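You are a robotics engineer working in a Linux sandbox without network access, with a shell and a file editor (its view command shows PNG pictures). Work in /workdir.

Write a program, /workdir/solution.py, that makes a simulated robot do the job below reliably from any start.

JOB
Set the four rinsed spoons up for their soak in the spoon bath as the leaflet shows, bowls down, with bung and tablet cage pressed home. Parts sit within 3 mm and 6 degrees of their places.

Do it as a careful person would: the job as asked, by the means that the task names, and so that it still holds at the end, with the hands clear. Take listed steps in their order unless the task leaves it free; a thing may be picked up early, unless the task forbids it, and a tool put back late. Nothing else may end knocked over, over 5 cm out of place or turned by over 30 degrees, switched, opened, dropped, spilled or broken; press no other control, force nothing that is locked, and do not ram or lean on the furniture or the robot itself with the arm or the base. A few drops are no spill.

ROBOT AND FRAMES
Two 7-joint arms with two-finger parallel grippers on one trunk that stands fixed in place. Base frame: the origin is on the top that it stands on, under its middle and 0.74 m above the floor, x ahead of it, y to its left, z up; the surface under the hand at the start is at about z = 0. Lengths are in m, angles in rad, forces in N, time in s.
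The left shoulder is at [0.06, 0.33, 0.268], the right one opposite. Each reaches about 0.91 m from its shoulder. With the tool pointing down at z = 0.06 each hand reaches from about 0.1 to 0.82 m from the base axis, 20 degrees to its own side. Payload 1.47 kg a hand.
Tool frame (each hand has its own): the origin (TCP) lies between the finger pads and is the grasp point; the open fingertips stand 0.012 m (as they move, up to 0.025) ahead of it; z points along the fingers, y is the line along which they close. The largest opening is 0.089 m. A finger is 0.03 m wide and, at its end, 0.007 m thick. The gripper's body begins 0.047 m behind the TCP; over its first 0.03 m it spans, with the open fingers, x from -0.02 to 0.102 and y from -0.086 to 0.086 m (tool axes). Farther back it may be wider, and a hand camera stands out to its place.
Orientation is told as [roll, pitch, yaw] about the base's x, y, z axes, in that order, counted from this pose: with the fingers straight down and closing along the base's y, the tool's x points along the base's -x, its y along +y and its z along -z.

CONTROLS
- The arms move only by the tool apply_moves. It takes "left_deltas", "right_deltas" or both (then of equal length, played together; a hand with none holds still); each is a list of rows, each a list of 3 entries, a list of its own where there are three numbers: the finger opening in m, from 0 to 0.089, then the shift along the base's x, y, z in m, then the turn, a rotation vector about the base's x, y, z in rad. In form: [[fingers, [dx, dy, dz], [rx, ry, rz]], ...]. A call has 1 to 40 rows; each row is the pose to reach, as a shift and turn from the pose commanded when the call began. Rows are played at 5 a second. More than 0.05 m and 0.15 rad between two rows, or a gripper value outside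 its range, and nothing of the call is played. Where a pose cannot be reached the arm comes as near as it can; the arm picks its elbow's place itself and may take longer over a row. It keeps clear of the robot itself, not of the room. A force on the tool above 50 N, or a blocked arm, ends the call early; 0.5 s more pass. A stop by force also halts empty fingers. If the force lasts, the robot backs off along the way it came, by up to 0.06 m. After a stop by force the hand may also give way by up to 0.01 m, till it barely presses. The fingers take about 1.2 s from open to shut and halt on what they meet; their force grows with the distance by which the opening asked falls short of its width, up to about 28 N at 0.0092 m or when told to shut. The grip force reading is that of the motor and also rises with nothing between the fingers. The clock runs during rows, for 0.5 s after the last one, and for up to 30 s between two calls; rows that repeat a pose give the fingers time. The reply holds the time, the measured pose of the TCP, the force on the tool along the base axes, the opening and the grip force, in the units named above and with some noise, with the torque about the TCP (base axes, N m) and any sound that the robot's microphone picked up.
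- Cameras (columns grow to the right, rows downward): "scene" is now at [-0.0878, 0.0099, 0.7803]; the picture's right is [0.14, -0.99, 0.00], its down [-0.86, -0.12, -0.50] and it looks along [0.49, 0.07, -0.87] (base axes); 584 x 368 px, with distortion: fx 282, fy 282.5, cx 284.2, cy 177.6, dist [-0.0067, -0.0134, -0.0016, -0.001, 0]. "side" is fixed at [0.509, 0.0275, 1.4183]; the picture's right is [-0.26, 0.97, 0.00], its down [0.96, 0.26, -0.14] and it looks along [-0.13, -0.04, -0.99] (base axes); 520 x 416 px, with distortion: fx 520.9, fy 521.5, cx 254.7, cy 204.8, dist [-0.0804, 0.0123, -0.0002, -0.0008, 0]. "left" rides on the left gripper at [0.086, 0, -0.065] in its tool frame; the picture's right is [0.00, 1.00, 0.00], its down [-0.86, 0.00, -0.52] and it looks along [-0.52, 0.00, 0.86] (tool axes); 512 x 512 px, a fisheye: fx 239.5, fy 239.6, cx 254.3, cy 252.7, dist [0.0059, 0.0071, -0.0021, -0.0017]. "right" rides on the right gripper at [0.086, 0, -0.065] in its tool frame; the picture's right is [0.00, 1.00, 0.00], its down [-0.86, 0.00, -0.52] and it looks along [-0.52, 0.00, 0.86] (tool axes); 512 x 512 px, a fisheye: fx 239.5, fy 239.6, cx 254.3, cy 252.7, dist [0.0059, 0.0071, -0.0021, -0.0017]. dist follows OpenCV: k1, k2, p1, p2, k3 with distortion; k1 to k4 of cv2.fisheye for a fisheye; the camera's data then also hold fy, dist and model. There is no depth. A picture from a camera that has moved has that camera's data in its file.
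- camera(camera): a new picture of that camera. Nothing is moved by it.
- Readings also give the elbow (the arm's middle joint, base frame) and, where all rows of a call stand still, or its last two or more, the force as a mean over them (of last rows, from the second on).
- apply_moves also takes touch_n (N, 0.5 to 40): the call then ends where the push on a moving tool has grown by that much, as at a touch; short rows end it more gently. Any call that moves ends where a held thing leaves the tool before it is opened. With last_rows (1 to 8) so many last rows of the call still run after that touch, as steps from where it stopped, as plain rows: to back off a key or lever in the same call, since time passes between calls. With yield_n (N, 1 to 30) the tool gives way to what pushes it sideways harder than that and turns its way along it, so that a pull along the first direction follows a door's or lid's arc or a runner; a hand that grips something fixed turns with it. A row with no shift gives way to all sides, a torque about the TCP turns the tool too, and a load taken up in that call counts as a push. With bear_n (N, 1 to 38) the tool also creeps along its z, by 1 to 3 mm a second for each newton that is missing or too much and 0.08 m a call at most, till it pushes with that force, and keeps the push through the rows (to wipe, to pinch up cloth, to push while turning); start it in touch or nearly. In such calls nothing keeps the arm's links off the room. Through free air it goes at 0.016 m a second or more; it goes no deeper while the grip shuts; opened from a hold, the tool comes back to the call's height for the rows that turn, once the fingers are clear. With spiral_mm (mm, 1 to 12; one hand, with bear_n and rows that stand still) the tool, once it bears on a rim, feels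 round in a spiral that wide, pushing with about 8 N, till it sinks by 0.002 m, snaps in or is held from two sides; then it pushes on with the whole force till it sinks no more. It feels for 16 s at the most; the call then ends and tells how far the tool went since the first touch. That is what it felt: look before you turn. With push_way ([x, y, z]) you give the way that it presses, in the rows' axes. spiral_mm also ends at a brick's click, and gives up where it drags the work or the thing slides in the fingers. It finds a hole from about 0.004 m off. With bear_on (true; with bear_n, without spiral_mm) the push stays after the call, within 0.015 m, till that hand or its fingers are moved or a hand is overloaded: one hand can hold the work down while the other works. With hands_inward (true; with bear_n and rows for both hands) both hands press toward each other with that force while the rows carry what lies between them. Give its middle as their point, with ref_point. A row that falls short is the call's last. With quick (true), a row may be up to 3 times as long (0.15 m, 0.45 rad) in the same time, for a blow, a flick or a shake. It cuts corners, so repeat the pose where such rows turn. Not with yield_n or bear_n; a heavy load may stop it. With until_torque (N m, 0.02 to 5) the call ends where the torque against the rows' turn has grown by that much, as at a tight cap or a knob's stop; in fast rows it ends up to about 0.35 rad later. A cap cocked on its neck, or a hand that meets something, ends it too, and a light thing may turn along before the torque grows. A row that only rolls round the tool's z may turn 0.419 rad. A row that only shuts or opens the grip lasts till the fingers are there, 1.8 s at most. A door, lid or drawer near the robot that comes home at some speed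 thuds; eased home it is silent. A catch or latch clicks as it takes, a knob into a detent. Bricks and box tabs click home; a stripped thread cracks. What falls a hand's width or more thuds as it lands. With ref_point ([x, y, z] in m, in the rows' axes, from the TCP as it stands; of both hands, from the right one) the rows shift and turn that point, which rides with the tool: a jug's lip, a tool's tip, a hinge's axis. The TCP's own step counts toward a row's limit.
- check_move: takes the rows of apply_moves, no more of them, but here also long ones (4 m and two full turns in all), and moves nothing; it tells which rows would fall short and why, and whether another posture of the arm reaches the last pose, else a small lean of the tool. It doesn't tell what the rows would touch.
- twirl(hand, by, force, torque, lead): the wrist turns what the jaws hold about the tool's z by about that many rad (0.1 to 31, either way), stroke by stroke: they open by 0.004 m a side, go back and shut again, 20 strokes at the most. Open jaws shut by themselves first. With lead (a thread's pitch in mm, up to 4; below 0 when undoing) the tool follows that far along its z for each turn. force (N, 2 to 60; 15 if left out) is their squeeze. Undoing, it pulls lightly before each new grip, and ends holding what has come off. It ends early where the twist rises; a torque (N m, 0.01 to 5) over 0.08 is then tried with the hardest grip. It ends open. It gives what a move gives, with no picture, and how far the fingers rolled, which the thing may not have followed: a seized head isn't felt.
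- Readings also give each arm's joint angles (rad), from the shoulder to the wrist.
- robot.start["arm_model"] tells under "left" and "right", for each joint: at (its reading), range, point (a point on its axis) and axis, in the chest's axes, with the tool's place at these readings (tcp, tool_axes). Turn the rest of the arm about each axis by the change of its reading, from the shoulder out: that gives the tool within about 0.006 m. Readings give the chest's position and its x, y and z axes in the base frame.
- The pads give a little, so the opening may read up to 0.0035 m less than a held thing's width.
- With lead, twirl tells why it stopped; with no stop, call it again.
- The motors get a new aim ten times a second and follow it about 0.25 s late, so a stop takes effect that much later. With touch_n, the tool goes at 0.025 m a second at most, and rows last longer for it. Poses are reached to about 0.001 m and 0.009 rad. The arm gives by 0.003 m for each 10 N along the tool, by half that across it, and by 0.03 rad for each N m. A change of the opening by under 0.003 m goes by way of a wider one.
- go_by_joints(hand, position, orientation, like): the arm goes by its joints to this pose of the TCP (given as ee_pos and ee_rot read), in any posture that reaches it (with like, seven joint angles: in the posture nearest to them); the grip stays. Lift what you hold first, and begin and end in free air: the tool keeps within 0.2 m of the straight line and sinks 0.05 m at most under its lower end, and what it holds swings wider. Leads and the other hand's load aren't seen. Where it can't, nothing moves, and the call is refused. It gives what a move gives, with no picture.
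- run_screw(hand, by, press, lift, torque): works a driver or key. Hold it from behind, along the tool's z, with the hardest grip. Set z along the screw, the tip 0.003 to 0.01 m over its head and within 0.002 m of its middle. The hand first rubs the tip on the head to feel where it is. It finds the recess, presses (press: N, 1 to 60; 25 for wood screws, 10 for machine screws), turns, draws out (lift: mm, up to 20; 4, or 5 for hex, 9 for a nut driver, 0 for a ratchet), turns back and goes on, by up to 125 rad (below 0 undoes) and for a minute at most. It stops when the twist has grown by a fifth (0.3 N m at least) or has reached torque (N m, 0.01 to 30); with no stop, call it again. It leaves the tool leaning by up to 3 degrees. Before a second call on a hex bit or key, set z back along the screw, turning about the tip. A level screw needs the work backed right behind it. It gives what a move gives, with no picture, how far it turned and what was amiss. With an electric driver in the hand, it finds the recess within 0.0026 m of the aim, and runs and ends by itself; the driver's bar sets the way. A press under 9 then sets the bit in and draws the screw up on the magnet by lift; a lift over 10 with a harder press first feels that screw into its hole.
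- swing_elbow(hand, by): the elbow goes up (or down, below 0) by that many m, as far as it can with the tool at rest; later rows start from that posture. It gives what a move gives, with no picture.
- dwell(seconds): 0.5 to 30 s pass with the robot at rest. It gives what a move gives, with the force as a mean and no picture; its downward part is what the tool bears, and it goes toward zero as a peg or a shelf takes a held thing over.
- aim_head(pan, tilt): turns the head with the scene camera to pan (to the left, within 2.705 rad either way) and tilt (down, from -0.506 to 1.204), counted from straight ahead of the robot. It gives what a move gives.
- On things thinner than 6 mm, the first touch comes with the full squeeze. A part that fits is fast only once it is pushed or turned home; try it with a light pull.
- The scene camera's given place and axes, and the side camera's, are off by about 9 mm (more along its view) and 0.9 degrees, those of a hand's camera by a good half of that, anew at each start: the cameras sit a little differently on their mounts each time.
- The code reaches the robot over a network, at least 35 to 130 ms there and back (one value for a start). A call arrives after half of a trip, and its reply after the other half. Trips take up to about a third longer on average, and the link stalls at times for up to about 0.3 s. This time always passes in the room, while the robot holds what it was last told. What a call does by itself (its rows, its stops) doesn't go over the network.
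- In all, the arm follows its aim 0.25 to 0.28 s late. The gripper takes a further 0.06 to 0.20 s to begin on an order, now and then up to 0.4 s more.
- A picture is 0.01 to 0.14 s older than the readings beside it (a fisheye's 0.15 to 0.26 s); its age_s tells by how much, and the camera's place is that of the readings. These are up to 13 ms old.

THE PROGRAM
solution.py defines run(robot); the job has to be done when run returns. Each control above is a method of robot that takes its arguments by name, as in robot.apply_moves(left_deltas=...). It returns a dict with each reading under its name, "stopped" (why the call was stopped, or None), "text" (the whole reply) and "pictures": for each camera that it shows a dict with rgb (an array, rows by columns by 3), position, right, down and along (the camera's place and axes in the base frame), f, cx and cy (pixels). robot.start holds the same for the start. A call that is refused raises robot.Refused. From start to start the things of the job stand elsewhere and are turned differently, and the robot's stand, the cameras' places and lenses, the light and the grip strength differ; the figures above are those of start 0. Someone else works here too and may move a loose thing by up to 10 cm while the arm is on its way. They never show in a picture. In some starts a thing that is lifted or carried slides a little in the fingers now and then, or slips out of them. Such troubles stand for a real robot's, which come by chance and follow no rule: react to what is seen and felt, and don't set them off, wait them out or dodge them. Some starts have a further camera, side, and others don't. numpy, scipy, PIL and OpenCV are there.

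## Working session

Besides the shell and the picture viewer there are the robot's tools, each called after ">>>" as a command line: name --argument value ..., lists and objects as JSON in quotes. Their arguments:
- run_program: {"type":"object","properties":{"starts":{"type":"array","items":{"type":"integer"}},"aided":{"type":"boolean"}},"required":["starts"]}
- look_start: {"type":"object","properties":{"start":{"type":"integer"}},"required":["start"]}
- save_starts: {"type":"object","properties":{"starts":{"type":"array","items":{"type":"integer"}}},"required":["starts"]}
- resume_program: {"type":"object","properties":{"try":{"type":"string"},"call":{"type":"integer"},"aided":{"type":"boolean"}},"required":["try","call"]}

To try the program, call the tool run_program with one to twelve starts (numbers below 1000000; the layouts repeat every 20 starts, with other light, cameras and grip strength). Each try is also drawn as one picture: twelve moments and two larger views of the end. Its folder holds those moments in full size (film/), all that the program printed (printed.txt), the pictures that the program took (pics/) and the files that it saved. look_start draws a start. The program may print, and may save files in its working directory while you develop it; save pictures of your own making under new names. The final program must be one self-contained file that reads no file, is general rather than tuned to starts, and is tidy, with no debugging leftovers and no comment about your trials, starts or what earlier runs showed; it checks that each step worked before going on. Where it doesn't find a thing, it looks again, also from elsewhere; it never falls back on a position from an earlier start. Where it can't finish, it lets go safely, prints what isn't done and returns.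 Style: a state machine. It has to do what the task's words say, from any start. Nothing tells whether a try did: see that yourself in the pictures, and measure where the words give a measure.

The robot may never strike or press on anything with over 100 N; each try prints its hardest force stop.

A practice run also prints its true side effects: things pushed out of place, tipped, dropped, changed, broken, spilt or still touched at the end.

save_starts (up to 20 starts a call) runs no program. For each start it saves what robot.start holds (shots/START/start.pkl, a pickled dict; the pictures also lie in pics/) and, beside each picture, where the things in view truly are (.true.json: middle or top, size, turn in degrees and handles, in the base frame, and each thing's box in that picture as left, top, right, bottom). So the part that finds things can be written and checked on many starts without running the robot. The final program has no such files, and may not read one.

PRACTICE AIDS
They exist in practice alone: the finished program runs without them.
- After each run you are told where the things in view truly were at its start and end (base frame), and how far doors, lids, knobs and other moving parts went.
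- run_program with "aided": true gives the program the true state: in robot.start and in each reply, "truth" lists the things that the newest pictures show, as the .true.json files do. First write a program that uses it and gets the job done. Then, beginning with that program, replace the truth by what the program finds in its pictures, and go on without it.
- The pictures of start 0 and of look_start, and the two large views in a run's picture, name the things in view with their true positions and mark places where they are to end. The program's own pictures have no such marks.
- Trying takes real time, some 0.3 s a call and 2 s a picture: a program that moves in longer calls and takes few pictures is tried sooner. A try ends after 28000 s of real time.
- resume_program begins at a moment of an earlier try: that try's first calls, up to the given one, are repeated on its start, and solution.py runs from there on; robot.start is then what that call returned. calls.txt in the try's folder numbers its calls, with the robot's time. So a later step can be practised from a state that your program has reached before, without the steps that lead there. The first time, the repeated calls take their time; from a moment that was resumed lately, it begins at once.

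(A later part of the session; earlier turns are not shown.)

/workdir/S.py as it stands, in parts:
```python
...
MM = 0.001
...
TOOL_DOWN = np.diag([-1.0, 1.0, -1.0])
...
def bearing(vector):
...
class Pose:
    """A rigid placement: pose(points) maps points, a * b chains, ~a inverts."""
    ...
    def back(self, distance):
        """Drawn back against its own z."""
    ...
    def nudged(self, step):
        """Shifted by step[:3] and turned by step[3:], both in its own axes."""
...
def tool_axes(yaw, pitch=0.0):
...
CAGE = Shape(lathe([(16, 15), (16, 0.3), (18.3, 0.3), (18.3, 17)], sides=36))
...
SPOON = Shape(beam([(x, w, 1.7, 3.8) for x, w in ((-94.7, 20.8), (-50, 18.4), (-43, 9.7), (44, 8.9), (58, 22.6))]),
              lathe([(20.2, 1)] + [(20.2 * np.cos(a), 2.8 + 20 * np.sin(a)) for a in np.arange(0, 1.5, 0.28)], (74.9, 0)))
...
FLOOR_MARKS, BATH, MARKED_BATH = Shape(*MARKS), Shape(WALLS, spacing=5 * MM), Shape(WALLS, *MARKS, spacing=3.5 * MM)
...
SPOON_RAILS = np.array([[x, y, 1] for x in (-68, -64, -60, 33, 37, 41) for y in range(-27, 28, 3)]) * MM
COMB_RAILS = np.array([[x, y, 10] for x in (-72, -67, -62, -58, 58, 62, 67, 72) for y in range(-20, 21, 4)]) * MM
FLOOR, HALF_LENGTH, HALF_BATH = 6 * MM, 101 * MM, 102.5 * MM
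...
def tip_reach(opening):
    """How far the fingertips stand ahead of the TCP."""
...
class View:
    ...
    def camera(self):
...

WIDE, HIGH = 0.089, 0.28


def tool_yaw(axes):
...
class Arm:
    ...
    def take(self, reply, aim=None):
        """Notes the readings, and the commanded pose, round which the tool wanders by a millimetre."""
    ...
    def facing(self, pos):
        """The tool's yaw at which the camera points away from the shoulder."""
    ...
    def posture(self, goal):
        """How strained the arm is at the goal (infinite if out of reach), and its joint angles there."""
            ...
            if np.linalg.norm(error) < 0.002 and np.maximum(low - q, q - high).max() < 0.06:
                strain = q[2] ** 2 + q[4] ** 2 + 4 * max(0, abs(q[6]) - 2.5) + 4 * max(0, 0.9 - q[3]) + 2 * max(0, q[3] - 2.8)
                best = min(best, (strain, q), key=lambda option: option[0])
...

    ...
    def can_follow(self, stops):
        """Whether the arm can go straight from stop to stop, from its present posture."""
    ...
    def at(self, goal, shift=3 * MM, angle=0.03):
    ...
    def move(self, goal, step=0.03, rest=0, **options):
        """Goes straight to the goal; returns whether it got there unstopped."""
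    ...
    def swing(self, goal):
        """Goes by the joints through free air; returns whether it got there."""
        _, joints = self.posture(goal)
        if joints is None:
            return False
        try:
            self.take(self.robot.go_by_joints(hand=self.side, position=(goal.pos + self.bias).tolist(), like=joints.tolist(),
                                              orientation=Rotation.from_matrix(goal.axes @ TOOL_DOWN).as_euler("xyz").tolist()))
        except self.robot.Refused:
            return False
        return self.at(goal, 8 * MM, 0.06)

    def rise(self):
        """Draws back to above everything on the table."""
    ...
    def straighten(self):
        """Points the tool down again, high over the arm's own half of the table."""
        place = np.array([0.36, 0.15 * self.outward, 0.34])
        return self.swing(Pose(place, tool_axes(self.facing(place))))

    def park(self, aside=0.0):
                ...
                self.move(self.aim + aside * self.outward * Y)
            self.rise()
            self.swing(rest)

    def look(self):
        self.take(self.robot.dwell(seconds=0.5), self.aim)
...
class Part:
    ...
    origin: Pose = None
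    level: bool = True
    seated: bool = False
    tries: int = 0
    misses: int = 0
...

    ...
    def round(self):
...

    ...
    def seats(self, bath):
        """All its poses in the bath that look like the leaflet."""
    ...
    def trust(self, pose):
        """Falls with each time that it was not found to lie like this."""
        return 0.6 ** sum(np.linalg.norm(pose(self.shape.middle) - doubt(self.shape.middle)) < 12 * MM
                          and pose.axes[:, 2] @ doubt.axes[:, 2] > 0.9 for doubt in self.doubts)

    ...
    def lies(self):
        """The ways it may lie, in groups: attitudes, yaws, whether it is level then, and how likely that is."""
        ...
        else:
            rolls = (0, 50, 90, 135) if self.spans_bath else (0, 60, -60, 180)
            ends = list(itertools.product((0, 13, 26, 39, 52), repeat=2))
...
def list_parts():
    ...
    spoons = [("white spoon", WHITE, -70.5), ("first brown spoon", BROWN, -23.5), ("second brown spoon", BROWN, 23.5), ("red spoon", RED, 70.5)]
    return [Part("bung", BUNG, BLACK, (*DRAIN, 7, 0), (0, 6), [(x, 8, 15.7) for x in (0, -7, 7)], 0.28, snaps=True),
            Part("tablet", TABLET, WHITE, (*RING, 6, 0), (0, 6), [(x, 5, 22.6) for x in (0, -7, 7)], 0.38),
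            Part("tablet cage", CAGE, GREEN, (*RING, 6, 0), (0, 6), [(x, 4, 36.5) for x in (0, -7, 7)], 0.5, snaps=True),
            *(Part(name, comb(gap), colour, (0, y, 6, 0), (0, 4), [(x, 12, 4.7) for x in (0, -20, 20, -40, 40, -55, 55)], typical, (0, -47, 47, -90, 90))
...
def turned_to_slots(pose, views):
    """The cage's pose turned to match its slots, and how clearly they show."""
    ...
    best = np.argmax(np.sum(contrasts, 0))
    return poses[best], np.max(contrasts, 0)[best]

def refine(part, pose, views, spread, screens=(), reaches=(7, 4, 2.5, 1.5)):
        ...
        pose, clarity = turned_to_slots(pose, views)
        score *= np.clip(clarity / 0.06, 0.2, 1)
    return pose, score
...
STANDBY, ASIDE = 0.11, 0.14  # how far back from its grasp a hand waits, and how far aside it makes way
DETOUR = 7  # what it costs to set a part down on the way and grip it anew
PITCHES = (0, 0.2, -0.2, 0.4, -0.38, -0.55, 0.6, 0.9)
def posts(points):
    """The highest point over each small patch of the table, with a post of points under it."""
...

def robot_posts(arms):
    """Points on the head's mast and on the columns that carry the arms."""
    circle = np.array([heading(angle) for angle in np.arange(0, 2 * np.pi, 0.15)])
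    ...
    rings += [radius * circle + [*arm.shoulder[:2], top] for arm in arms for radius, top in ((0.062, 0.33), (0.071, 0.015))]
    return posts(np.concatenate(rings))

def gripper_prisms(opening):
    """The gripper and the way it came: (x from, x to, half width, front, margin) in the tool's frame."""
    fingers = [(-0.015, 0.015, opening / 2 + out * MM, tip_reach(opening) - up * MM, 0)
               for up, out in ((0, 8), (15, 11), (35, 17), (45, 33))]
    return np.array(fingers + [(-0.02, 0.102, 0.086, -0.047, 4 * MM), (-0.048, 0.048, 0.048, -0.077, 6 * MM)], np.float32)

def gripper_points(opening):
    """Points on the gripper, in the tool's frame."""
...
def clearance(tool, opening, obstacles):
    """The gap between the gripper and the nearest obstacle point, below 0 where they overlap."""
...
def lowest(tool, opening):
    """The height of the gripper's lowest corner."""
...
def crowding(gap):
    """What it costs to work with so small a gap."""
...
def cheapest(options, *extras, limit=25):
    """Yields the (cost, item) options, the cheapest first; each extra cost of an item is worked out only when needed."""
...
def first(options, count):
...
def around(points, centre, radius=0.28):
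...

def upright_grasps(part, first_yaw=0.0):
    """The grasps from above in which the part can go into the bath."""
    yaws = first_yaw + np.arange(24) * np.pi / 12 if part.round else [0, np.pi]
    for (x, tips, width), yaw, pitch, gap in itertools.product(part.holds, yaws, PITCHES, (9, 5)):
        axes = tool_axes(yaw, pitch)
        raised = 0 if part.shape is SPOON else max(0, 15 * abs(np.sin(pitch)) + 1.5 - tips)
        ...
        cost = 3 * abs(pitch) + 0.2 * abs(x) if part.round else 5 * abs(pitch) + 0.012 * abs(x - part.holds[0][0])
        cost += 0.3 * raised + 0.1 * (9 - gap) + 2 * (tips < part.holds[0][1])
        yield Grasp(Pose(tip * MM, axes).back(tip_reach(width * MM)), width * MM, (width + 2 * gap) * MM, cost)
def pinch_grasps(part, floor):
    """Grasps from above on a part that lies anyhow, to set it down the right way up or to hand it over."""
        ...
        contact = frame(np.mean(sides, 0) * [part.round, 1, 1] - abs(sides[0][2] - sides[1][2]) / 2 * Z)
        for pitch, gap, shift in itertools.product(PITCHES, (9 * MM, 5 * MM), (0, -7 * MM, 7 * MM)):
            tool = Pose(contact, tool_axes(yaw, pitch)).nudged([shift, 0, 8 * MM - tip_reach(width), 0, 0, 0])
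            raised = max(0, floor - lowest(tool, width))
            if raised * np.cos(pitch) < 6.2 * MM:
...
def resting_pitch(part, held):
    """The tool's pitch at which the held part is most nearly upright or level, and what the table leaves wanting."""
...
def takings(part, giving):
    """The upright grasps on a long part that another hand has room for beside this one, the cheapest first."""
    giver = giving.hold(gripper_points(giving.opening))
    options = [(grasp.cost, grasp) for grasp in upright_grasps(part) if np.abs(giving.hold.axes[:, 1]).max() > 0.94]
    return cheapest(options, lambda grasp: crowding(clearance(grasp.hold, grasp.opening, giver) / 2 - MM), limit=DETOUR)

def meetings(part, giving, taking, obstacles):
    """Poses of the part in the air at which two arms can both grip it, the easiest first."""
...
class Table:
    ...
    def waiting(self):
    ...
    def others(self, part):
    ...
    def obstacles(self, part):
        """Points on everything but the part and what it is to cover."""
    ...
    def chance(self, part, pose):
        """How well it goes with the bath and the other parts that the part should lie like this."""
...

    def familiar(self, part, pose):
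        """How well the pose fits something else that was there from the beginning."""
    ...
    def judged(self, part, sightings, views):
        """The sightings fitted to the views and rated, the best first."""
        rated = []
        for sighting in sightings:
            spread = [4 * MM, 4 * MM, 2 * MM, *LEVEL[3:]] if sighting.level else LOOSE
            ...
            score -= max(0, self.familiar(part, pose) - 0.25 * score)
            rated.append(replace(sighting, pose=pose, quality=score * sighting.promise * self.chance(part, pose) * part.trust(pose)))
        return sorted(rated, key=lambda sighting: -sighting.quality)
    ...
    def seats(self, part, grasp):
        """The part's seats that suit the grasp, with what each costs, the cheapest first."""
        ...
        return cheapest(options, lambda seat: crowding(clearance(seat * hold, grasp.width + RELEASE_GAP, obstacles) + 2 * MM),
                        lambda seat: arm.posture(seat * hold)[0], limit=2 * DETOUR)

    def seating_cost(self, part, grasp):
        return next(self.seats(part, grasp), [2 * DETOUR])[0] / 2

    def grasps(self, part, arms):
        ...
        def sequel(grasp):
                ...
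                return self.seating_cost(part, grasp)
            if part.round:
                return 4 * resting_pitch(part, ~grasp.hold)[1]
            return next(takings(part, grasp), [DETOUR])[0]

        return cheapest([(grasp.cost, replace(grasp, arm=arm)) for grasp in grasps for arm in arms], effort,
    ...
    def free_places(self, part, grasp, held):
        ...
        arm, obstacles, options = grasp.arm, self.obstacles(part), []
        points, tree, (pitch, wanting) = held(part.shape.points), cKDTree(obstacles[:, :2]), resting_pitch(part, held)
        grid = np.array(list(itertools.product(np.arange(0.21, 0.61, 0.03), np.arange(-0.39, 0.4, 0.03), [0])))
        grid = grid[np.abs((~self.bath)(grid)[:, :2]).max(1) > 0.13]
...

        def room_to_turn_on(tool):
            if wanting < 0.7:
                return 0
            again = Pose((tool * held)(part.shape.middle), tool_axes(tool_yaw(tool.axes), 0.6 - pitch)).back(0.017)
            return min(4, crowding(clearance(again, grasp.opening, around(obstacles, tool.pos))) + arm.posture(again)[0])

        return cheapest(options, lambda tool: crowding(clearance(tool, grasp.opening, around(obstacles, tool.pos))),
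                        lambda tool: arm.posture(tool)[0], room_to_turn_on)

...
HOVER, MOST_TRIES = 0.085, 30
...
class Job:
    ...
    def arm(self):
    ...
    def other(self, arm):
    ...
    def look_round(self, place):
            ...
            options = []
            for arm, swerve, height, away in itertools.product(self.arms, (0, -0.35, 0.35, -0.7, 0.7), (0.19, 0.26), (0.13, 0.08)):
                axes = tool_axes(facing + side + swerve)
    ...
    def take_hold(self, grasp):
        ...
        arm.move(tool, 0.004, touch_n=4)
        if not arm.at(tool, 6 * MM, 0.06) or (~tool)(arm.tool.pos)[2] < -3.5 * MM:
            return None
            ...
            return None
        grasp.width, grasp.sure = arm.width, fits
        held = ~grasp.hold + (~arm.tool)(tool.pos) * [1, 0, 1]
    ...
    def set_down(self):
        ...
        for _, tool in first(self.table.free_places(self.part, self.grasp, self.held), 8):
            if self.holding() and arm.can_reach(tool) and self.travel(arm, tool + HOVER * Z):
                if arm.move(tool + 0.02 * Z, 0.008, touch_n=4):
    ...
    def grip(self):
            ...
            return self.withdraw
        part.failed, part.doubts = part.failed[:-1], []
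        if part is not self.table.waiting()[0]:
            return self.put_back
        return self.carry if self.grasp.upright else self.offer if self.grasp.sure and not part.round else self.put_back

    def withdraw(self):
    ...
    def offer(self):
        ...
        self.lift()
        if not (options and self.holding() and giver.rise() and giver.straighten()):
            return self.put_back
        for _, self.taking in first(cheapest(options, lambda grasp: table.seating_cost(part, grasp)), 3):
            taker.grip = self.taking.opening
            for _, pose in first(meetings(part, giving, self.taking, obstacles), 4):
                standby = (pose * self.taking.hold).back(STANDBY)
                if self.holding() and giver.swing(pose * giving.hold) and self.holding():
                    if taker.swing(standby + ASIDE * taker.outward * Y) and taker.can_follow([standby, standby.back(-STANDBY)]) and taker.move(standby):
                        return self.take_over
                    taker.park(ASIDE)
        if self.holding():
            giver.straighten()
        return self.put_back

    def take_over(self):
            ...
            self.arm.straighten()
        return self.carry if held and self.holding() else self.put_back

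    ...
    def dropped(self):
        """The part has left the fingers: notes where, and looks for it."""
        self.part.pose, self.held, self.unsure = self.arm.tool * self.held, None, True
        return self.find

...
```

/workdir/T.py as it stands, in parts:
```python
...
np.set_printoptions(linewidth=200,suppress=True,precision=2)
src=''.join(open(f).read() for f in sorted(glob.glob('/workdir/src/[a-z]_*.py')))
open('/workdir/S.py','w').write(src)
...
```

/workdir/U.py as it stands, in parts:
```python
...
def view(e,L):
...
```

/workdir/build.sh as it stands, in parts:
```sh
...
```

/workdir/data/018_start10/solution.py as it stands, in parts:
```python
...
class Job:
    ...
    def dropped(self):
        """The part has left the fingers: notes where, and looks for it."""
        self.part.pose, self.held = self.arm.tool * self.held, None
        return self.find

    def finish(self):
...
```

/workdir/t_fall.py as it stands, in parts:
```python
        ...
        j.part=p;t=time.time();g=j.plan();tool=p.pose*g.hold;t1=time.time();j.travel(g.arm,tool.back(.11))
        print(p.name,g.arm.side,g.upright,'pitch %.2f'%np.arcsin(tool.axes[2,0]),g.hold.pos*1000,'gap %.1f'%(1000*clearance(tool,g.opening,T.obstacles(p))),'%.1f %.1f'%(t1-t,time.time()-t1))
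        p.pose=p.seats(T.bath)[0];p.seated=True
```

```bash
cd /workdir && rm -rf old5 && cp -r src old5 && cat > ed.py <<'E'
def sub(f,a,b,n=1):
    p='/workdir/src/'+f+'.py';s=open(p).read();assert s.count(a)==n,(f,a[:60],s.count(a));open(p,'w').write(s.replace(a,b))
E
cat > tmp_e.py <<'E'
from ed import sub
# geometry: the comb rack has a plate
sub('a_geometry','''COMB_RAILS = np.array([[x, y, 10] for x in (-72, -67, -62, -58, 58, 62, 67, 72) for y in range(-20, 21, 4)]) * MM''',
'''COMB_RAILS = np.array([[x, y, 10 * (abs(x) > 56)] for x in np.linspace(-72, 72, 31) for y in range(-20, 21, 4)]) * MM''')
# arms
sub('d_arm','''WIDE, HIGH = 0.089, 0.28
''','''WIDE, HIGH = 0.089, 0.28
OPEN_AIR, WALL = 0.48, 0.71  # how far ahead a swing may begin or end, and how far ahead any of the hand may go
''')
sub('d_arm','''strain = q[2] ** 2 + q[4] ** 2 + 4 * max(0, abs(q[6]) - 2.5) + 4 * max(0, 0.9 - q[3]) + 2 * max(0, q[3] - 2.8)''',
'''strain = q[2] ** 2 + q[4] ** 2 + 4 * np.maximum([abs(q[6]) - 2.5, 0.9 - q[3], q[3] / 2 - 1.4, -1.1 - q[1]], 0).sum()''')
sub('d_arm','''        """Goes by the joints through free air; returns whether it got there."""
        _, joints = self.posture(goal)
        if joints is None:
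            return False
        try:
            self.take(self.robot.go_by_joints(hand=self.side, position=(goal.pos + self.bias).tolist(), like=joints.tolist(),
                                              orientation=Rotation.from_matrix(goal.axes @ TOOL_DOWN).as_euler("xyz").tolist()))
        except self.robot.Refused:
            return False
        return self.at(goal, 8 * MM, 0.06)
''','''        """Goes by the joints through free air, well away from the wall; returns whether it got there."""
        start, end = (pose + min(0, OPEN_AIR - pose.pos[0]) * X for pose in (self.aim, goal))
        _, joints = self.posture(end)
        if joints is None:
            return False
        if not self.at(start, 0.02, 0.1):
            self.move(start)
        try:
            self.take(self.robot.go_by_joints(hand=self.side, position=(end.pos + self.bias).tolist(), like=joints.tolist(),
                                              orientation=Rotation.from_matrix(end.axes @ TOOL_DOWN).as_euler("xyz").tolist()))
        except self.robot.Refused:
            return False
        return self.at(goal, 8 * MM, 0.06) or self.at(end, 8 * MM, 0.06) and self.move(goal)

    def follow(self, stops, step=0.04):
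        """Goes straight from stop to stop if the joints allow it; returns whether it got there."""
        return self.can_follow(stops) and all(self.at(stop) or self.move(stop, step) for stop in stops)
''')
sub('d_arm','''        place = np.array([0.36, 0.15 * self.outward, 0.34])
        return self.swing(Pose(place, tool_axes(self.facing(place))))
''','''        place = np.array([0.38, 0.24 * self.outward, 0.34])
        goal = Pose(place, tool_axes(self.facing(place)))
        return self.follow([goal]) or self.swing(goal)
''')
sub('d_arm','''            self.rise()
            self.swing(rest)
''','''            self.rise()
            if not self.swing(rest) and self.straighten():
                self.swing(rest)
''')
# parts
sub('e_parts','''    level: bool = True
    seated''','''    level: bool = True
    fallen: bool = False
    seated''')
sub('e_parts','return 0.6 ** sum(','return 0.8 ** sum(')
sub('e_parts','rolls = (0, 50, 90, 135) if','rolls = (0, 50, 90, 130, 180) if')
sub('e_parts','''[(x, 8, 15.7) for x in (0, -7, 7)], 0.28''','''[(x, 9, 15.7) for x in (0, -7, 7)] + [(0, 10.5, 15.7)], 0.28''')
sub('e_parts','''[(x, 4, 36.5) for x in (0, -7, 7)], 0.5''','''[(x, 4, 36.5) for x in (0, -7, 7)] + [(0, 10.5, 36.5)], 0.5''')
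sub('e_parts','return poses[best], np.max(contrasts, 0)[best]','return poses[best], np.mean(contrasts, 0)[best]')
sub('e_parts','np.clip(clarity / 0.06, 0.2, 1)','np.clip(clarity / 0.1, 0.2, 1)')
# planning
sub('f_plan','''def robot_posts(arms):
    """Points on the head's mast and on the columns that carry the arms."""''','''def fixed_posts(arms):
    """Points on the head's mast, on the columns that carry the arms and along the wall."""''')
sub('f_plan','''    return posts(np.concatenate(rings))''','''    return posts(np.concatenate([*rings, [[WALL, y, 0.45] for y in np.arange(-0.7, 0.7, 0.015)]]))''')
sub('f_plan','''    """The gripper and the way it came: (x from''','''    """The fingers, palm, camera and wrist, and the way they came: (x from''')
sub('f_plan','''((0, 8), (15, 11), (35, 17), (45, 33))]
    return np.array(fingers + [(-0.02, 0.102, 0.086, -0.047, 4 * MM), (-0.048, 0.048, 0.048, -0.077, 6 * MM)], np.float32)''',
'''((0, 8), (15, 11), (35, 17), (45, 33), (56, 44))]
    body = [(-0.02, 0.02, 0.057, -0.047, 4 * MM), (0, 0.11, 0.02, -0.047, 4 * MM), (-0.048, 0.048, 0.057, -0.077, 6 * MM)]
    return np.array(fingers + body, np.float32)''')
sub('f_plan','''def upright_grasps(part, first_yaw=0.0):
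    """The grasps from above in which the part can go into the bath."""
    yaws = first_yaw + np.arange(24) * np.pi / 12 if part.round else [0, np.pi]
    for (x, tips, width), yaw, pitch, gap in itertools.product(part.holds, yaws, PITCHES, (9, 5)):
''','''def upright_grasps(part, first_yaw, turns=24):
    """The grasps from above in which the part can go into the bath."""
    yaws = first_yaw + np.arange(turns) * 2 * np.pi / turns if part.round else [0, np.pi]
    for (x, tips, width), yaw, pitch, gap in itertools.product(part.holds, yaws, PITCHES, (9, 5)):
''')
sub('f_plan','+ 2 * (tips < part.holds[0][1])','+ 0.2 * abs(tips - part.holds[0][1])')
sub('f_plan','''        for pitch, gap, shift in itertools.product(PITCHES, (9 * MM, 5 * MM), (0, -7 * MM, 7 * MM)):
            tool = Pose(contact, tool_axes(yaw, pitch)).nudged([shift, 0, 8 * MM - tip_reach(width), 0, 0, 0])
''','''        ways = list(itertools.product(PITCHES, (0, -7 * MM, 7 * MM), [8 * MM]))
        if part.snaps and axis[2] < -0.95:
            ways.append((0, 0, contact[2] - points[:, 2].max() + 7 * MM))
        for (pitch, shift, depth), gap in itertools.product(ways, (9 * MM, 4 * MM)):
            tool = Pose(contact, tool_axes(yaw, pitch)).nudged([shift, 0, depth - tip_reach(width), 0, 0, 0])
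''')
sub('f_plan','''    """The upright grasps on a long part that another hand has room for beside this one, the cheapest first."""
    giver = giving.hold(gripper_points(giving.opening))
    options = [(grasp.cost, grasp) for grasp in upright_grasps(part) if np.abs(giving.hold.axes[:, 1]).max() > 0.94]
''','''    """The upright grasps that another hand has room for beside this one, the cheapest first."""
    giver, closing = giving.hold(gripper_points(giving.opening)), giving.hold.axes[:, 1]
    helps = resting_pitch(part, ~giving.hold)[1] > 0.7 if part.round else np.abs(closing).max() > 0.94
    options = [(grasp.cost, grasp) for grasp in upright_grasps(part, bearing(closing), 2)] if helps else []
''')
# table
sub('g_table','robot_posts(arms)','fixed_posts(arms)')
sub('g_table','''    def familiar(self''','''    def support(self, part, pose, others):
        """How well the pose goes with resting on the table, in the bath, or on one of the other points."""
        points, along = pose(part.shape.cloud), part.shape.cloud[:, 0]
        heights = points[:, 2] - FLOOR * (np.abs((~self.bath)(points)[:, :2]).max(1) < HALF_BATH)
        gaps = np.minimum(heights, others.query(points, distance_upper_bound=0.02)[0] - 3 * MM)
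        misfit = max(gaps[along < 25 * MM].min(), gaps[along > -25 * MM].min(), -heights.min())
        return np.interp(misfit, [1.5 * MM, 5 * MM], [1, 0.6])

    def familiar(self''')
sub('g_table','''        rated = []
''','''        rated, others = [], cKDTree(self.obstacles(part))
''')
sub('g_table','''            rated.append(replace(sighting, pose=pose, quality=score * sighting.promise * self.chance(part, pose) * part.trust(pose)))''',
'''            score *= self.chance(part, pose) * (self.support(part, pose, others) * part.trust(pose) if part.origin else 1)
            rated.append(replace(sighting, pose=pose, quality=score * sighting.promise))''')
sub('g_table','''lambda seat: arm.posture(seat * hold)[0], limit=2 * DETOUR)''','''lambda seat: arm.posture(seat * hold)[0], limit=DETOUR * max(2, part.tries / 2))''')
sub('g_table','''return next(self.seats(part, grasp), [2 * DETOUR])[0] / 2''','''return next(self.seats(part, grasp), [DETOUR * max(2, part.tries / 2)])[0] / 2''')
sub('g_table','''            if part.round:
                return 4 * resting_pitch(part, ~grasp.hold)[1]
            return next(takings(part, grasp), [DETOUR])[0]
''','''            unturned = 6 * resting_pitch(part, ~grasp.hold)[1] if part.round else DETOUR
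            return min(unturned, next(takings(part, grasp), [np.inf])[0])
''')
sub('g_table','''(pitch, wanting) = held(part.shape.points), cKDTree(obstacles[:, :2]), resting_pitch(part, held)''','''(pitch, _) = held(part.shape.points), cKDTree(obstacles[:, :2]), resting_pitch(part, held)''')
sub('g_table','np.arange(0.21, 0.61, 0.03)','np.arange(0.18, 0.58, 0.02)')
sub('g_table','''
        def room_to_turn_on(tool):
            if wanting < 0.7:
                return 0
            again = Pose((tool * held)(part.shape.middle), tool_axes(tool_yaw(tool.axes), 0.6 - pitch)).back(0.017)
            return min(4, crowding(clearance(again, grasp.opening, around(obstacles, tool.pos))) + arm.posture(again)[0])

''','')
sub('g_table','lambda tool: arm.posture(tool)[0], room_to_turn_on)','lambda tool: arm.posture(tool)[0])')
# job
sub('h_job','''(0.19, 0.26), (0.13, 0.08)):''','''(0.17, 0.21, 0.27), (0.17, 0.12, 0.07)):''')
sub('h_job','''        if not arm.at(tool, 6 * MM, 0.06) or''','''        if not (arm.reply["stopped"] or arm.at(tool, MM)) and arm.at(tool, 4 * MM):
            arm.move(arm.aim + (tool.pos - arm.tool.pos), touch_n=4)
        if not arm.at(tool, 6 * MM, 0.06) or''')
sub('h_job','grasp.width, grasp.sure = arm.width, fits','grasp.width, grasp.sure = arm.width, fits or self.part.round')
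sub('h_job','''        if part is not self.table.waiting()[0]:
            return self.put_back
        return self.carry if self.grasp.upright else self.offer if self.grasp.sure and not part.round else self.put_back
''','''        # Only flat on the table is it plain which way up a fallen spoon lies.
        doubtful = part.shape is SPOON and part.fallen and self.grasp.upright and not (part.level and part.pose.pos[2] < 5 * MM)
        if doubtful or not self.grasp.sure or part is not self.table.waiting()[0]:
            return self.put_back
        return self.carry if self.grasp.upright else self.offer
''')
sub('h_job','''        if not (options and self.holding() and giver.rise() and giver.straighten()):
            return self.put_back
        for _, self.taking in first(cheapest(options, lambda grasp: table.seating_cost(part, grasp)), 3):
            taker.grip = self.taking.opening
            for _, pose in first(meetings(part, giving, self.taking, obstacles), 4):
                standby = (pose * self.taking.hold).back(STANDBY)
                if self.holding() and giver.swing(pose * giving.hold) and self.holding():
                    if taker.swing(standby + ASIDE * taker.outward * Y) and taker.can_follow([standby, standby.back(-STANDBY)]) and taker.move(standby):
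                        return self.take_over
                    taker.park(ASIDE)
        if self.holding():
            giver.straighten()
        return self.put_back
''','''        if not (options and self.holding() and giver.rise() and giver.straighten() and taker.straighten()):
            taker.park()
            return self.put_back
        for _, self.taking in first(cheapest(options, lambda grasp: table.seating_cost(part, grasp)), 3):
            taker.grip = self.taking.opening
            for _, pose in first(meetings(part, giving, self.taking, obstacles), 12):
                taken = pose * self.taking.hold
                way = [taken.back(STANDBY) + ASIDE * taker.outward * Y, taken.back(STANDBY), taken]
                if self.holding() and taker.can_follow(way) and giver.follow([pose * giving.hold], 0.025):
                    if self.holding() and taker.can_follow(way) and taker.follow(way[:2]):
                        return self.take_over
                    taker.straighten()
                    giver.straighten()
        taker.park()
        return self.put_back
''')
sub('h_job','''        return self.carry if held and self.holding() else self.put_back''','''        return self.carry if held and self.holding() and part.shape is not CAGE else self.put_back''')
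sub('h_job','''        self.part.pose, self.held, self.unsure = self.arm.tool * self.held, None, True
''','''        self.part.pose, self.held = self.arm.tool * self.held, None
        self.part.fallen = self.unsure = True
''')
E
python3 tmp_e.py && ./build.sh && cat > tmp_a.py <<'E'
from W import *
# cage slot clarity in the surveys
for d in sorted(glob.glob('data/018*')+glob.glob('data/020*')):
    L=load(d);m=[u for u in L if u['tag']=='parts'][0];V=[view(t[0],L) for t in triples(L)];p=Pose(**m['poses']['tablet cage'])
    V=sorted(V,key=lambda v:np.linalg.norm(v.camera.pos-p.pos))[:6];print(d[5:],round(turned_to_slots(p,V)[1],2),end='; ')
E
python3 tmp_a.py
```

```text
1736 solution.py
018_start10 0.28; 018_start14 0.27; 018_start17 0.29; 018_start26 0.36; 018_start3 0.1; 018_start4 0.36; 018_start5 0.16; 018_start7 0.08; 020_start14 0.27; 020_start17 0.3; 020_start3 0.1; 020_start4 0.36; 020_start5 0.16; 020_start7 0.08; 
```

```bash
cd /workdir && cat > tmp_e.py <<'E'
from ed import sub
sub('e_parts','np.clip(clarity / 0.1, 0.2, 1)','np.clip(clarity / 0.08, 0.2, 1)')
sub('e_parts','    fallen: bool = False\n','    gripped: bool = False\n')
sub('h_job','''        self.part.pose, self.held = self.arm.tool * self.held, None
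        self.part.fallen = self.unsure = True
''','''        self.part.pose, self.held, self.unsure = self.arm.tool * self.held, None, True
''')
sub('h_job','''        part.failed, part.doubts = part.failed[:-1], []
        # Only flat on the table is it plain which way up a fallen spoon lies.
        doubtful = part.shape is SPOON and part.fallen and self.grasp.upright and not (part.level and part.pose.pos[2] < 5 * MM)
''','''        # Only flat on the table is it plain which way up a fallen spoon lies.
        doubtful = part.shape is SPOON and part.gripped and self.grasp.upright and not (part.level and part.pose.pos[2] < 5 * MM)
        part.failed, part.doubts, part.gripped = part.failed[:-1], [], True
''')
sub('h_job','''and self.travel(arm, tool + HOVER * Z):''','''and self.travel(arm, tool + HOVER * Z) and self.holding():''')
E
python3 tmp_e.py && cat > tmp_a.py <<'E'
from W import *
def show(j,T,n=3):
    p=j.part;t=time.time()
    for c,g in first(T.grasps(p,j.arms),n):
        tool=p.pose*g.hold
        print('  %.1f'%c,g.arm.side,g.upright,'pitch %.2f'%np.arcsin(tool.axes[2,0]),g.hold.pos*1000,'tipz %.1f'%(1000*lowest(tool,g.width)),'gap %.1f'%(1000*clearance(tool,g.opening,T.obstacles(p))),'%.1fs'%(time.time()-t))
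    g=next(T.grasps(p,j.arms))[1]
    for c,k in first(takings(p,g),2):
        k=replace(k,arm=j.other(g.arm));print('   take %.1f'%c,k.hold.pos*1000,k.opening,'%.1fs'%(time.time()-t))
        for c,m in first(meetings(p,g,k,T.obstacles(p)),3): print('     meet %.1f'%c,(m*g.hold).axes[:,2],(m*k.hold).axes[:,2],g.arm.posture(m*g.hold)[1],k.arm.posture(m*k.hold)[1],'%.1fs'%(time.time()-t))
def fix(j,T):
    T.fixtures=fixed_posts(j.arms)
    for p in T.parts:
        if p.origin and p.origin.pos[2]>MM and not p.round: T.fixtures=np.r_[T.fixtures,posts(p.origin(SPOON_RAILS if p.shape is SPOON else COMB_RAILS))]
for d,n in (('020_start3',1092),('020_start7',160),('020_start14',730),('020_start5',610),('020_start4',800),('020_start4',990)):
    j,T,L=world(d,n);fix(j,T);print(d,j.part.name,pp(j.part.pose));show(j,T)
E
python3 tmp_a.py
```

```text
020_start3 blue comb [283.2 167.4  19.8] y-1.1 t120.0
  28.4 left False pitch -0.55 [92.7 15.   8.3] tipz -1.0 gap -19.3 0.6s
  28.7 left False pitch 0.00 [89.9 11.3 10.4] tipz -1.0 gap -6.8 0.6s
  28.9 right False pitch 0.60 [93.6 14.9  8.3] tipz -1.0 gap -17.7 0.6s
020_start7 bung [ 411.4 -178.5   16.8] y-40.2 t179.1
  10.3 right False pitch 0.00 [  0.1   0.5 -18.2] tipz 10.0 gap 13.7 10.9s
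  10.5 right False pitch -0.00 [ -0.2   0.5 -18.2] tipz 10.0 gap 7.7 13.1s
  10.5 right False pitch 0.00 [ -0.2   0.5 -18.2] tipz 10.0 gap 7.7 13.1s
   take 2.9 [ 0.   0.  35.7] 0.0337 23.5s
     meet 6.8 [-0.  1. -0.] [-0. -1. -0.] [ 0.5 -0.4 -0.2  2.7  1.7  1.3  2.2] [ 0.5 -0.4 -0.3  2.7  1.7  1.3  0.6] 24.7s
     meet 6.8 [ 0.  1. -0.] [-0. -1. -0.] [ 0.5 -0.4 -0.3  2.7  1.7  1.3  1.6] [ 0.5 -0.4 -0.3  2.7  1.7  1.3 -0. ] 24.8s
     meet 7.2 [0. 1. 0.] [ 0. -1.  0.] [ 0.5 -0.3 -0.2  2.7  1.7  1.3 -1. ] [ 0.5 -0.4 -0.3  2.7  1.7  1.3 -2.6] 24.8s
   take 2.9 [ 0.   0.  35.7] 0.0337 24.8s
     meet 6.9 [-0.  1.  0.] [ 0. -1.  0.] [ 0.5 -0.3 -0.2  2.7  1.7  1.3 -1.6] [ 0.5 -0.4 -0.3  2.7  1.7  1.3 -0. ] 26.3s
     meet 6.9 [0. 1. 0.] [ 0. -1.  0.] [ 0.5 -0.3 -0.2  2.7  1.7  1.3 -1. ] [ 0.5 -0.4 -0.3  2.7  1.7  1.3  0.6] 26.3s
     meet 7.1 [-0.  1. -0.] [-0. -1. -0.] [ 0.5 -0.4 -0.2  2.7  1.7  1.3  2.2] [ 0.5 -0.4 -0.3  2.7  1.7  1.3 -2.6] 26.3s
020_start14 tablet cage [392.1 315.9  17.4] y-119.5 t178.6
  12.3 left False pitch -0.00 [ -0.3   0.6 -17.5] tipz 10.6 gap 2.4 7.0s
  12.6 left False pitch -0.00 [ -0.2   0.7 -17.5] tipz 10.6 gap 3.8 7.6s
  13.3 left False pitch -0.00 [ -0.1   0.7 -17.5] tipz 10.6 gap 2.4 9.3s
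   take 3.1 [ 0.   0.  34.9] 0.0545 15.8s
     meet 6.8 [-0. -1. -0.] [-0.  1. -0.] [ 0.5 -0.4 -0.2  2.7  1.7  1.3  2.2] [ 0.5 -0.4 -0.3  2.7  1.7  1.3 -2.5] 16.9s
     meet 6.9 [-0. -1.  0.] [0. 1. 0.] [ 0.4 -0.3 -0.2  2.7  1.7  1.4 -1.5] [ 0.5 -0.4 -0.3  2.7  1.7  1.3  0. ] 16.9s
     meet 7.0 [ 0. -1.  0.] [0. 1. 0.] [ 0.5 -0.3 -0.2  2.7  1.7  1.3 -1. ] [ 0.5 -0.4 -0.3  2.7  1.7  1.3  0.6] 17.0s
   take 3.1 [ 0.   0.  34.9] 0.0545 17.0s
     meet 6.8 [-0. -1. -0.] [-0.  1. -0.] [ 0.5 -0.4 -0.2  2.7  1.7  1.3  2.2] [ 0.5 -0.4 -0.3  2.7  1.7  1.3  0.6] 18.1s
     meet 6.8 [ 0. -1. -0.] [ 0.  1. -0.] [ 0.5 -0.4 -0.2  2.7  1.7  1.3  1.6] [ 0.5 -0.4 -0.3  2.7  1.7  1.3  0. ] 18.1s
     meet 7.0 [ 0. -1.  0.] [0. 1. 0.] [ 0.5 -0.3 -0.2  2.7  1.7  1.3 -1. ] [ 0.5 -0.4 -0.3  2.7  1.7  1.3 -2.5] 18.1s
020_start5 bung [546.7 309.3  14.7] y173.0 t119.1
  11.6 left False pitch -0.38 [ 2.8 16.3  2.9] tipz -1.0 gap 18.4 2.3s
  12.1 left False pitch -0.38 [ 2.8 16.3  2.9] tipz -1.0 gap 18.4 2.4s
  12.3 left False pitch -0.20 [ 2.7 15.4  0.1] tipz 0.8 gap 34.0 2.4s
020_start4 white spoon [ 283.4 -207.8   23. ] y0.0 t0.0
  5.6 right True pitch 0.00 [12.5  0.  24.6] tipz 22.6 gap 5.5 0.7s
  5.9 left True pitch 0.00 [12.5  0.  24.6] tipz 22.6 gap 5.5 0.7s
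  6.0 left True pitch -0.38 [ 3.2  0.  22.8] tipz 17.0 gap 6.3 0.7s
020_start4 white spoon [421.2  14.   15.8] y-90.3 t172.4
  8.3 left False pitch 0.00 [-62.2   1.5 -14.5] tipz -1.0 gap 31.9 2.6s
  8.3 left False pitch -0.00 [-62.2   1.5 -14.5] tipz -1.0 gap 31.9 2.6s
  8.5 right False pitch 0.00 [ 77.5   1.2 -11.5] tipz 10.9 gap 17.1 3.2s
   take 0.2 [12.5  0.  24.6] 0.027100000000000003 5.7s
     meet 5.1 [-0.4 -0.8 -0.4] [0.3 0.9 0.4] [ 1.9 -1.1 -1.2  2.4  0.1  0.9 -2.1] [-0.4  0.9  0.8  2.6 -1.1 -1.6 -1.3] 6.5s
     meet 6.5 [-0.  -1.  -0.1] [ 0.  1. -0.] [ 0.6 -0.5 -0.3  2.7  1.6  1.1  1.8] [ 0.4 -0.3 -0.2  2.6  1.7  1.3  1.8] 6.8s
     meet 7.0 [-0.2 -0.8 -0.5] [0.2 0.9 0.4] [ 0.9 -0.5 -0.5  2.5  0.9  1.   2.2] [ 0.4 -0.1 -0.2  2.8  2.1  1.7  1.3] 6.9s
   take 0.2 [12.5  0.  24.6] 0.027100000000000003 6.9s
     meet 6.5 [-0.4 -0.8 -0.4] [0.3 0.9 0.4] [ 1.9 -1.1 -1.2  2.4  0.1  0.9 -2.1] [-0.4  0.9  0.8  2.6 -1.1 -1.6  1.9] 7.9s
     meet 6.5 [-0.  -1.  -0.1] [ 0.  1. -0.] [ 0.6 -0.5 -0.3  2.7  1.6  1.1  1.8] [ 0.4 -0.3 -0.2  2.6  1.7  1.3 -1.3] 8.0s
     meet 7.0 [-0.2 -0.8 -0.5] [0.2 0.9 0.4] [ 0.9 -0.5 -0.5  2.5  0.9  1.   2.2] [ 0.4 -0.1 -0.2  2.8  2.1  1.7 -1.8] 8.1s
```

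```bash
cd /workdir && cat > tmp_e.py <<'E'
from ed import sub
sub('d_arm','-1.1 - q[1]], 0)','-1.1 - q[1], -q[5]], 0)')
E
python3 tmp_e.py && cat > tmp_b.py <<'E'
exec(open('tmp_a.py').read().split('for d,n in')[0])
j,T,L=world('020_start3',1092);fix(j,T);p=j.part
sets=dict(clutter=T.clutter,fix=T.fixtures,bath=T.bath(BATH.points),parts=np.concatenate([o.pose(o.shape.cloud) for o in T.others(p)]))
print(pp(T.bath))
for g in pinch_grasps(p,0):
    t=p.pose*g.hold
    if abs(t.axes[2,0])<.01 and t.axes[0,0]>0 and abs(g.hold.pos[0])>.08: print(t.pos*1000,round(g.opening*1000),round(g.cost,1),{k:round(1000*float(clearance(t,g.opening,v)),1) for k,v in sets.items()})
c=T.clutter;k=(np.abs(c[:,0]-.375)<.03)&(np.abs(c[:,1]-.155)<.05);print(c[k]*1000)
E
python3 tmp_b.py | head -50
```

```text
[249.3  31.4  -0. ] y-91.9 t0.1
[192.9 154.4  23.8] 50 8.5 {'clutter': 34.0, 'fix': 3.2, 'bath': -14.2, 'parts': 10.7}
[192.9 154.4  23.8] 40 9.0 {'clutter': 34.0, 'fix': 3.4, 'bath': -14.2, 'parts': 15.7}
[185.9 154.5  23.8] 50 9.9 {'clutter': 34.0, 'fix': 10.1, 'bath': -13.0, 'parts': 10.7}
[185.9 154.5  23.8] 40 10.4 {'clutter': 34.0, 'fix': 10.2, 'bath': -13.0, 'parts': 15.7}
[199.9 154.2  23.8] 50 9.9 {'clutter': 34.0, 'fix': -3.6, 'bath': -13.8, 'parts': 10.7}
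[199.9 154.2  23.8] 40 10.4 {'clutter': 34.0, 'fix': -3.5, 'bath': -13.8, 'parts': 15.7}
[372.8 151.   23.8] 50 8.6 {'clutter': -6.0, 'fix': 2.2, 'bath': -6.8, 'parts': 14.3}
[372.8 151.   23.8] 40 9.1 {'clutter': -6.0, 'fix': 2.2, 'bath': -6.8, 'parts': 17.7}
[365.8 151.2  23.8] 50 10.0 {'clutter': 1.0, 'fix': -4.8, 'bath': -13.8, 'parts': 13.7}
[365.8 151.2  23.8] 40 10.5 {'clutter': 1.0, 'fix': -4.8, 'bath': -13.2, 'parts': 17.7}
[379.8 150.9  23.8] 50 10.0 {'clutter': -12.7, 'fix': 9.2, 'bath': 0.2, 'parts': 14.3}
[379.8 150.9  23.8] 40 10.5 {'clutter': -7.8, 'fix': 9.2, 'bath': 0.2, 'parts': 17.7}
[[381.1 105.2  15.4]
 [381.2 107.1  15.6]
 [381.3 112.6  15.9]
 [381.3 114.4  16. ]
 [381.6 122.   10.9]
 [381.9 125.8  11.8]
 [381.4 130.6  16.5]
 [382.6 106.6  14.2]
 [382.4 110.1  13.7]
 [382.1 115.2  12.7]
 [384.4 122.9  14.2]
 [384.9 128.8  16.2]
 [383.4 130.8  16.9]]
```

```bash
cd /workdir && cat > tmp_e.py <<'E'
from ed import sub
sub('e_parts','(0, -47, 47, -90, 90))','(0, -47, 47, -90, 90, -101, 101))')
E
python3 tmp_e.py && ./build.sh "INJECT, COUNT, SKIP, MOST_TRIES, UNTIL = ['bung', 'cage'], 2, True, 12, 'blue comb'"
```

```text
1735 solution.py
```

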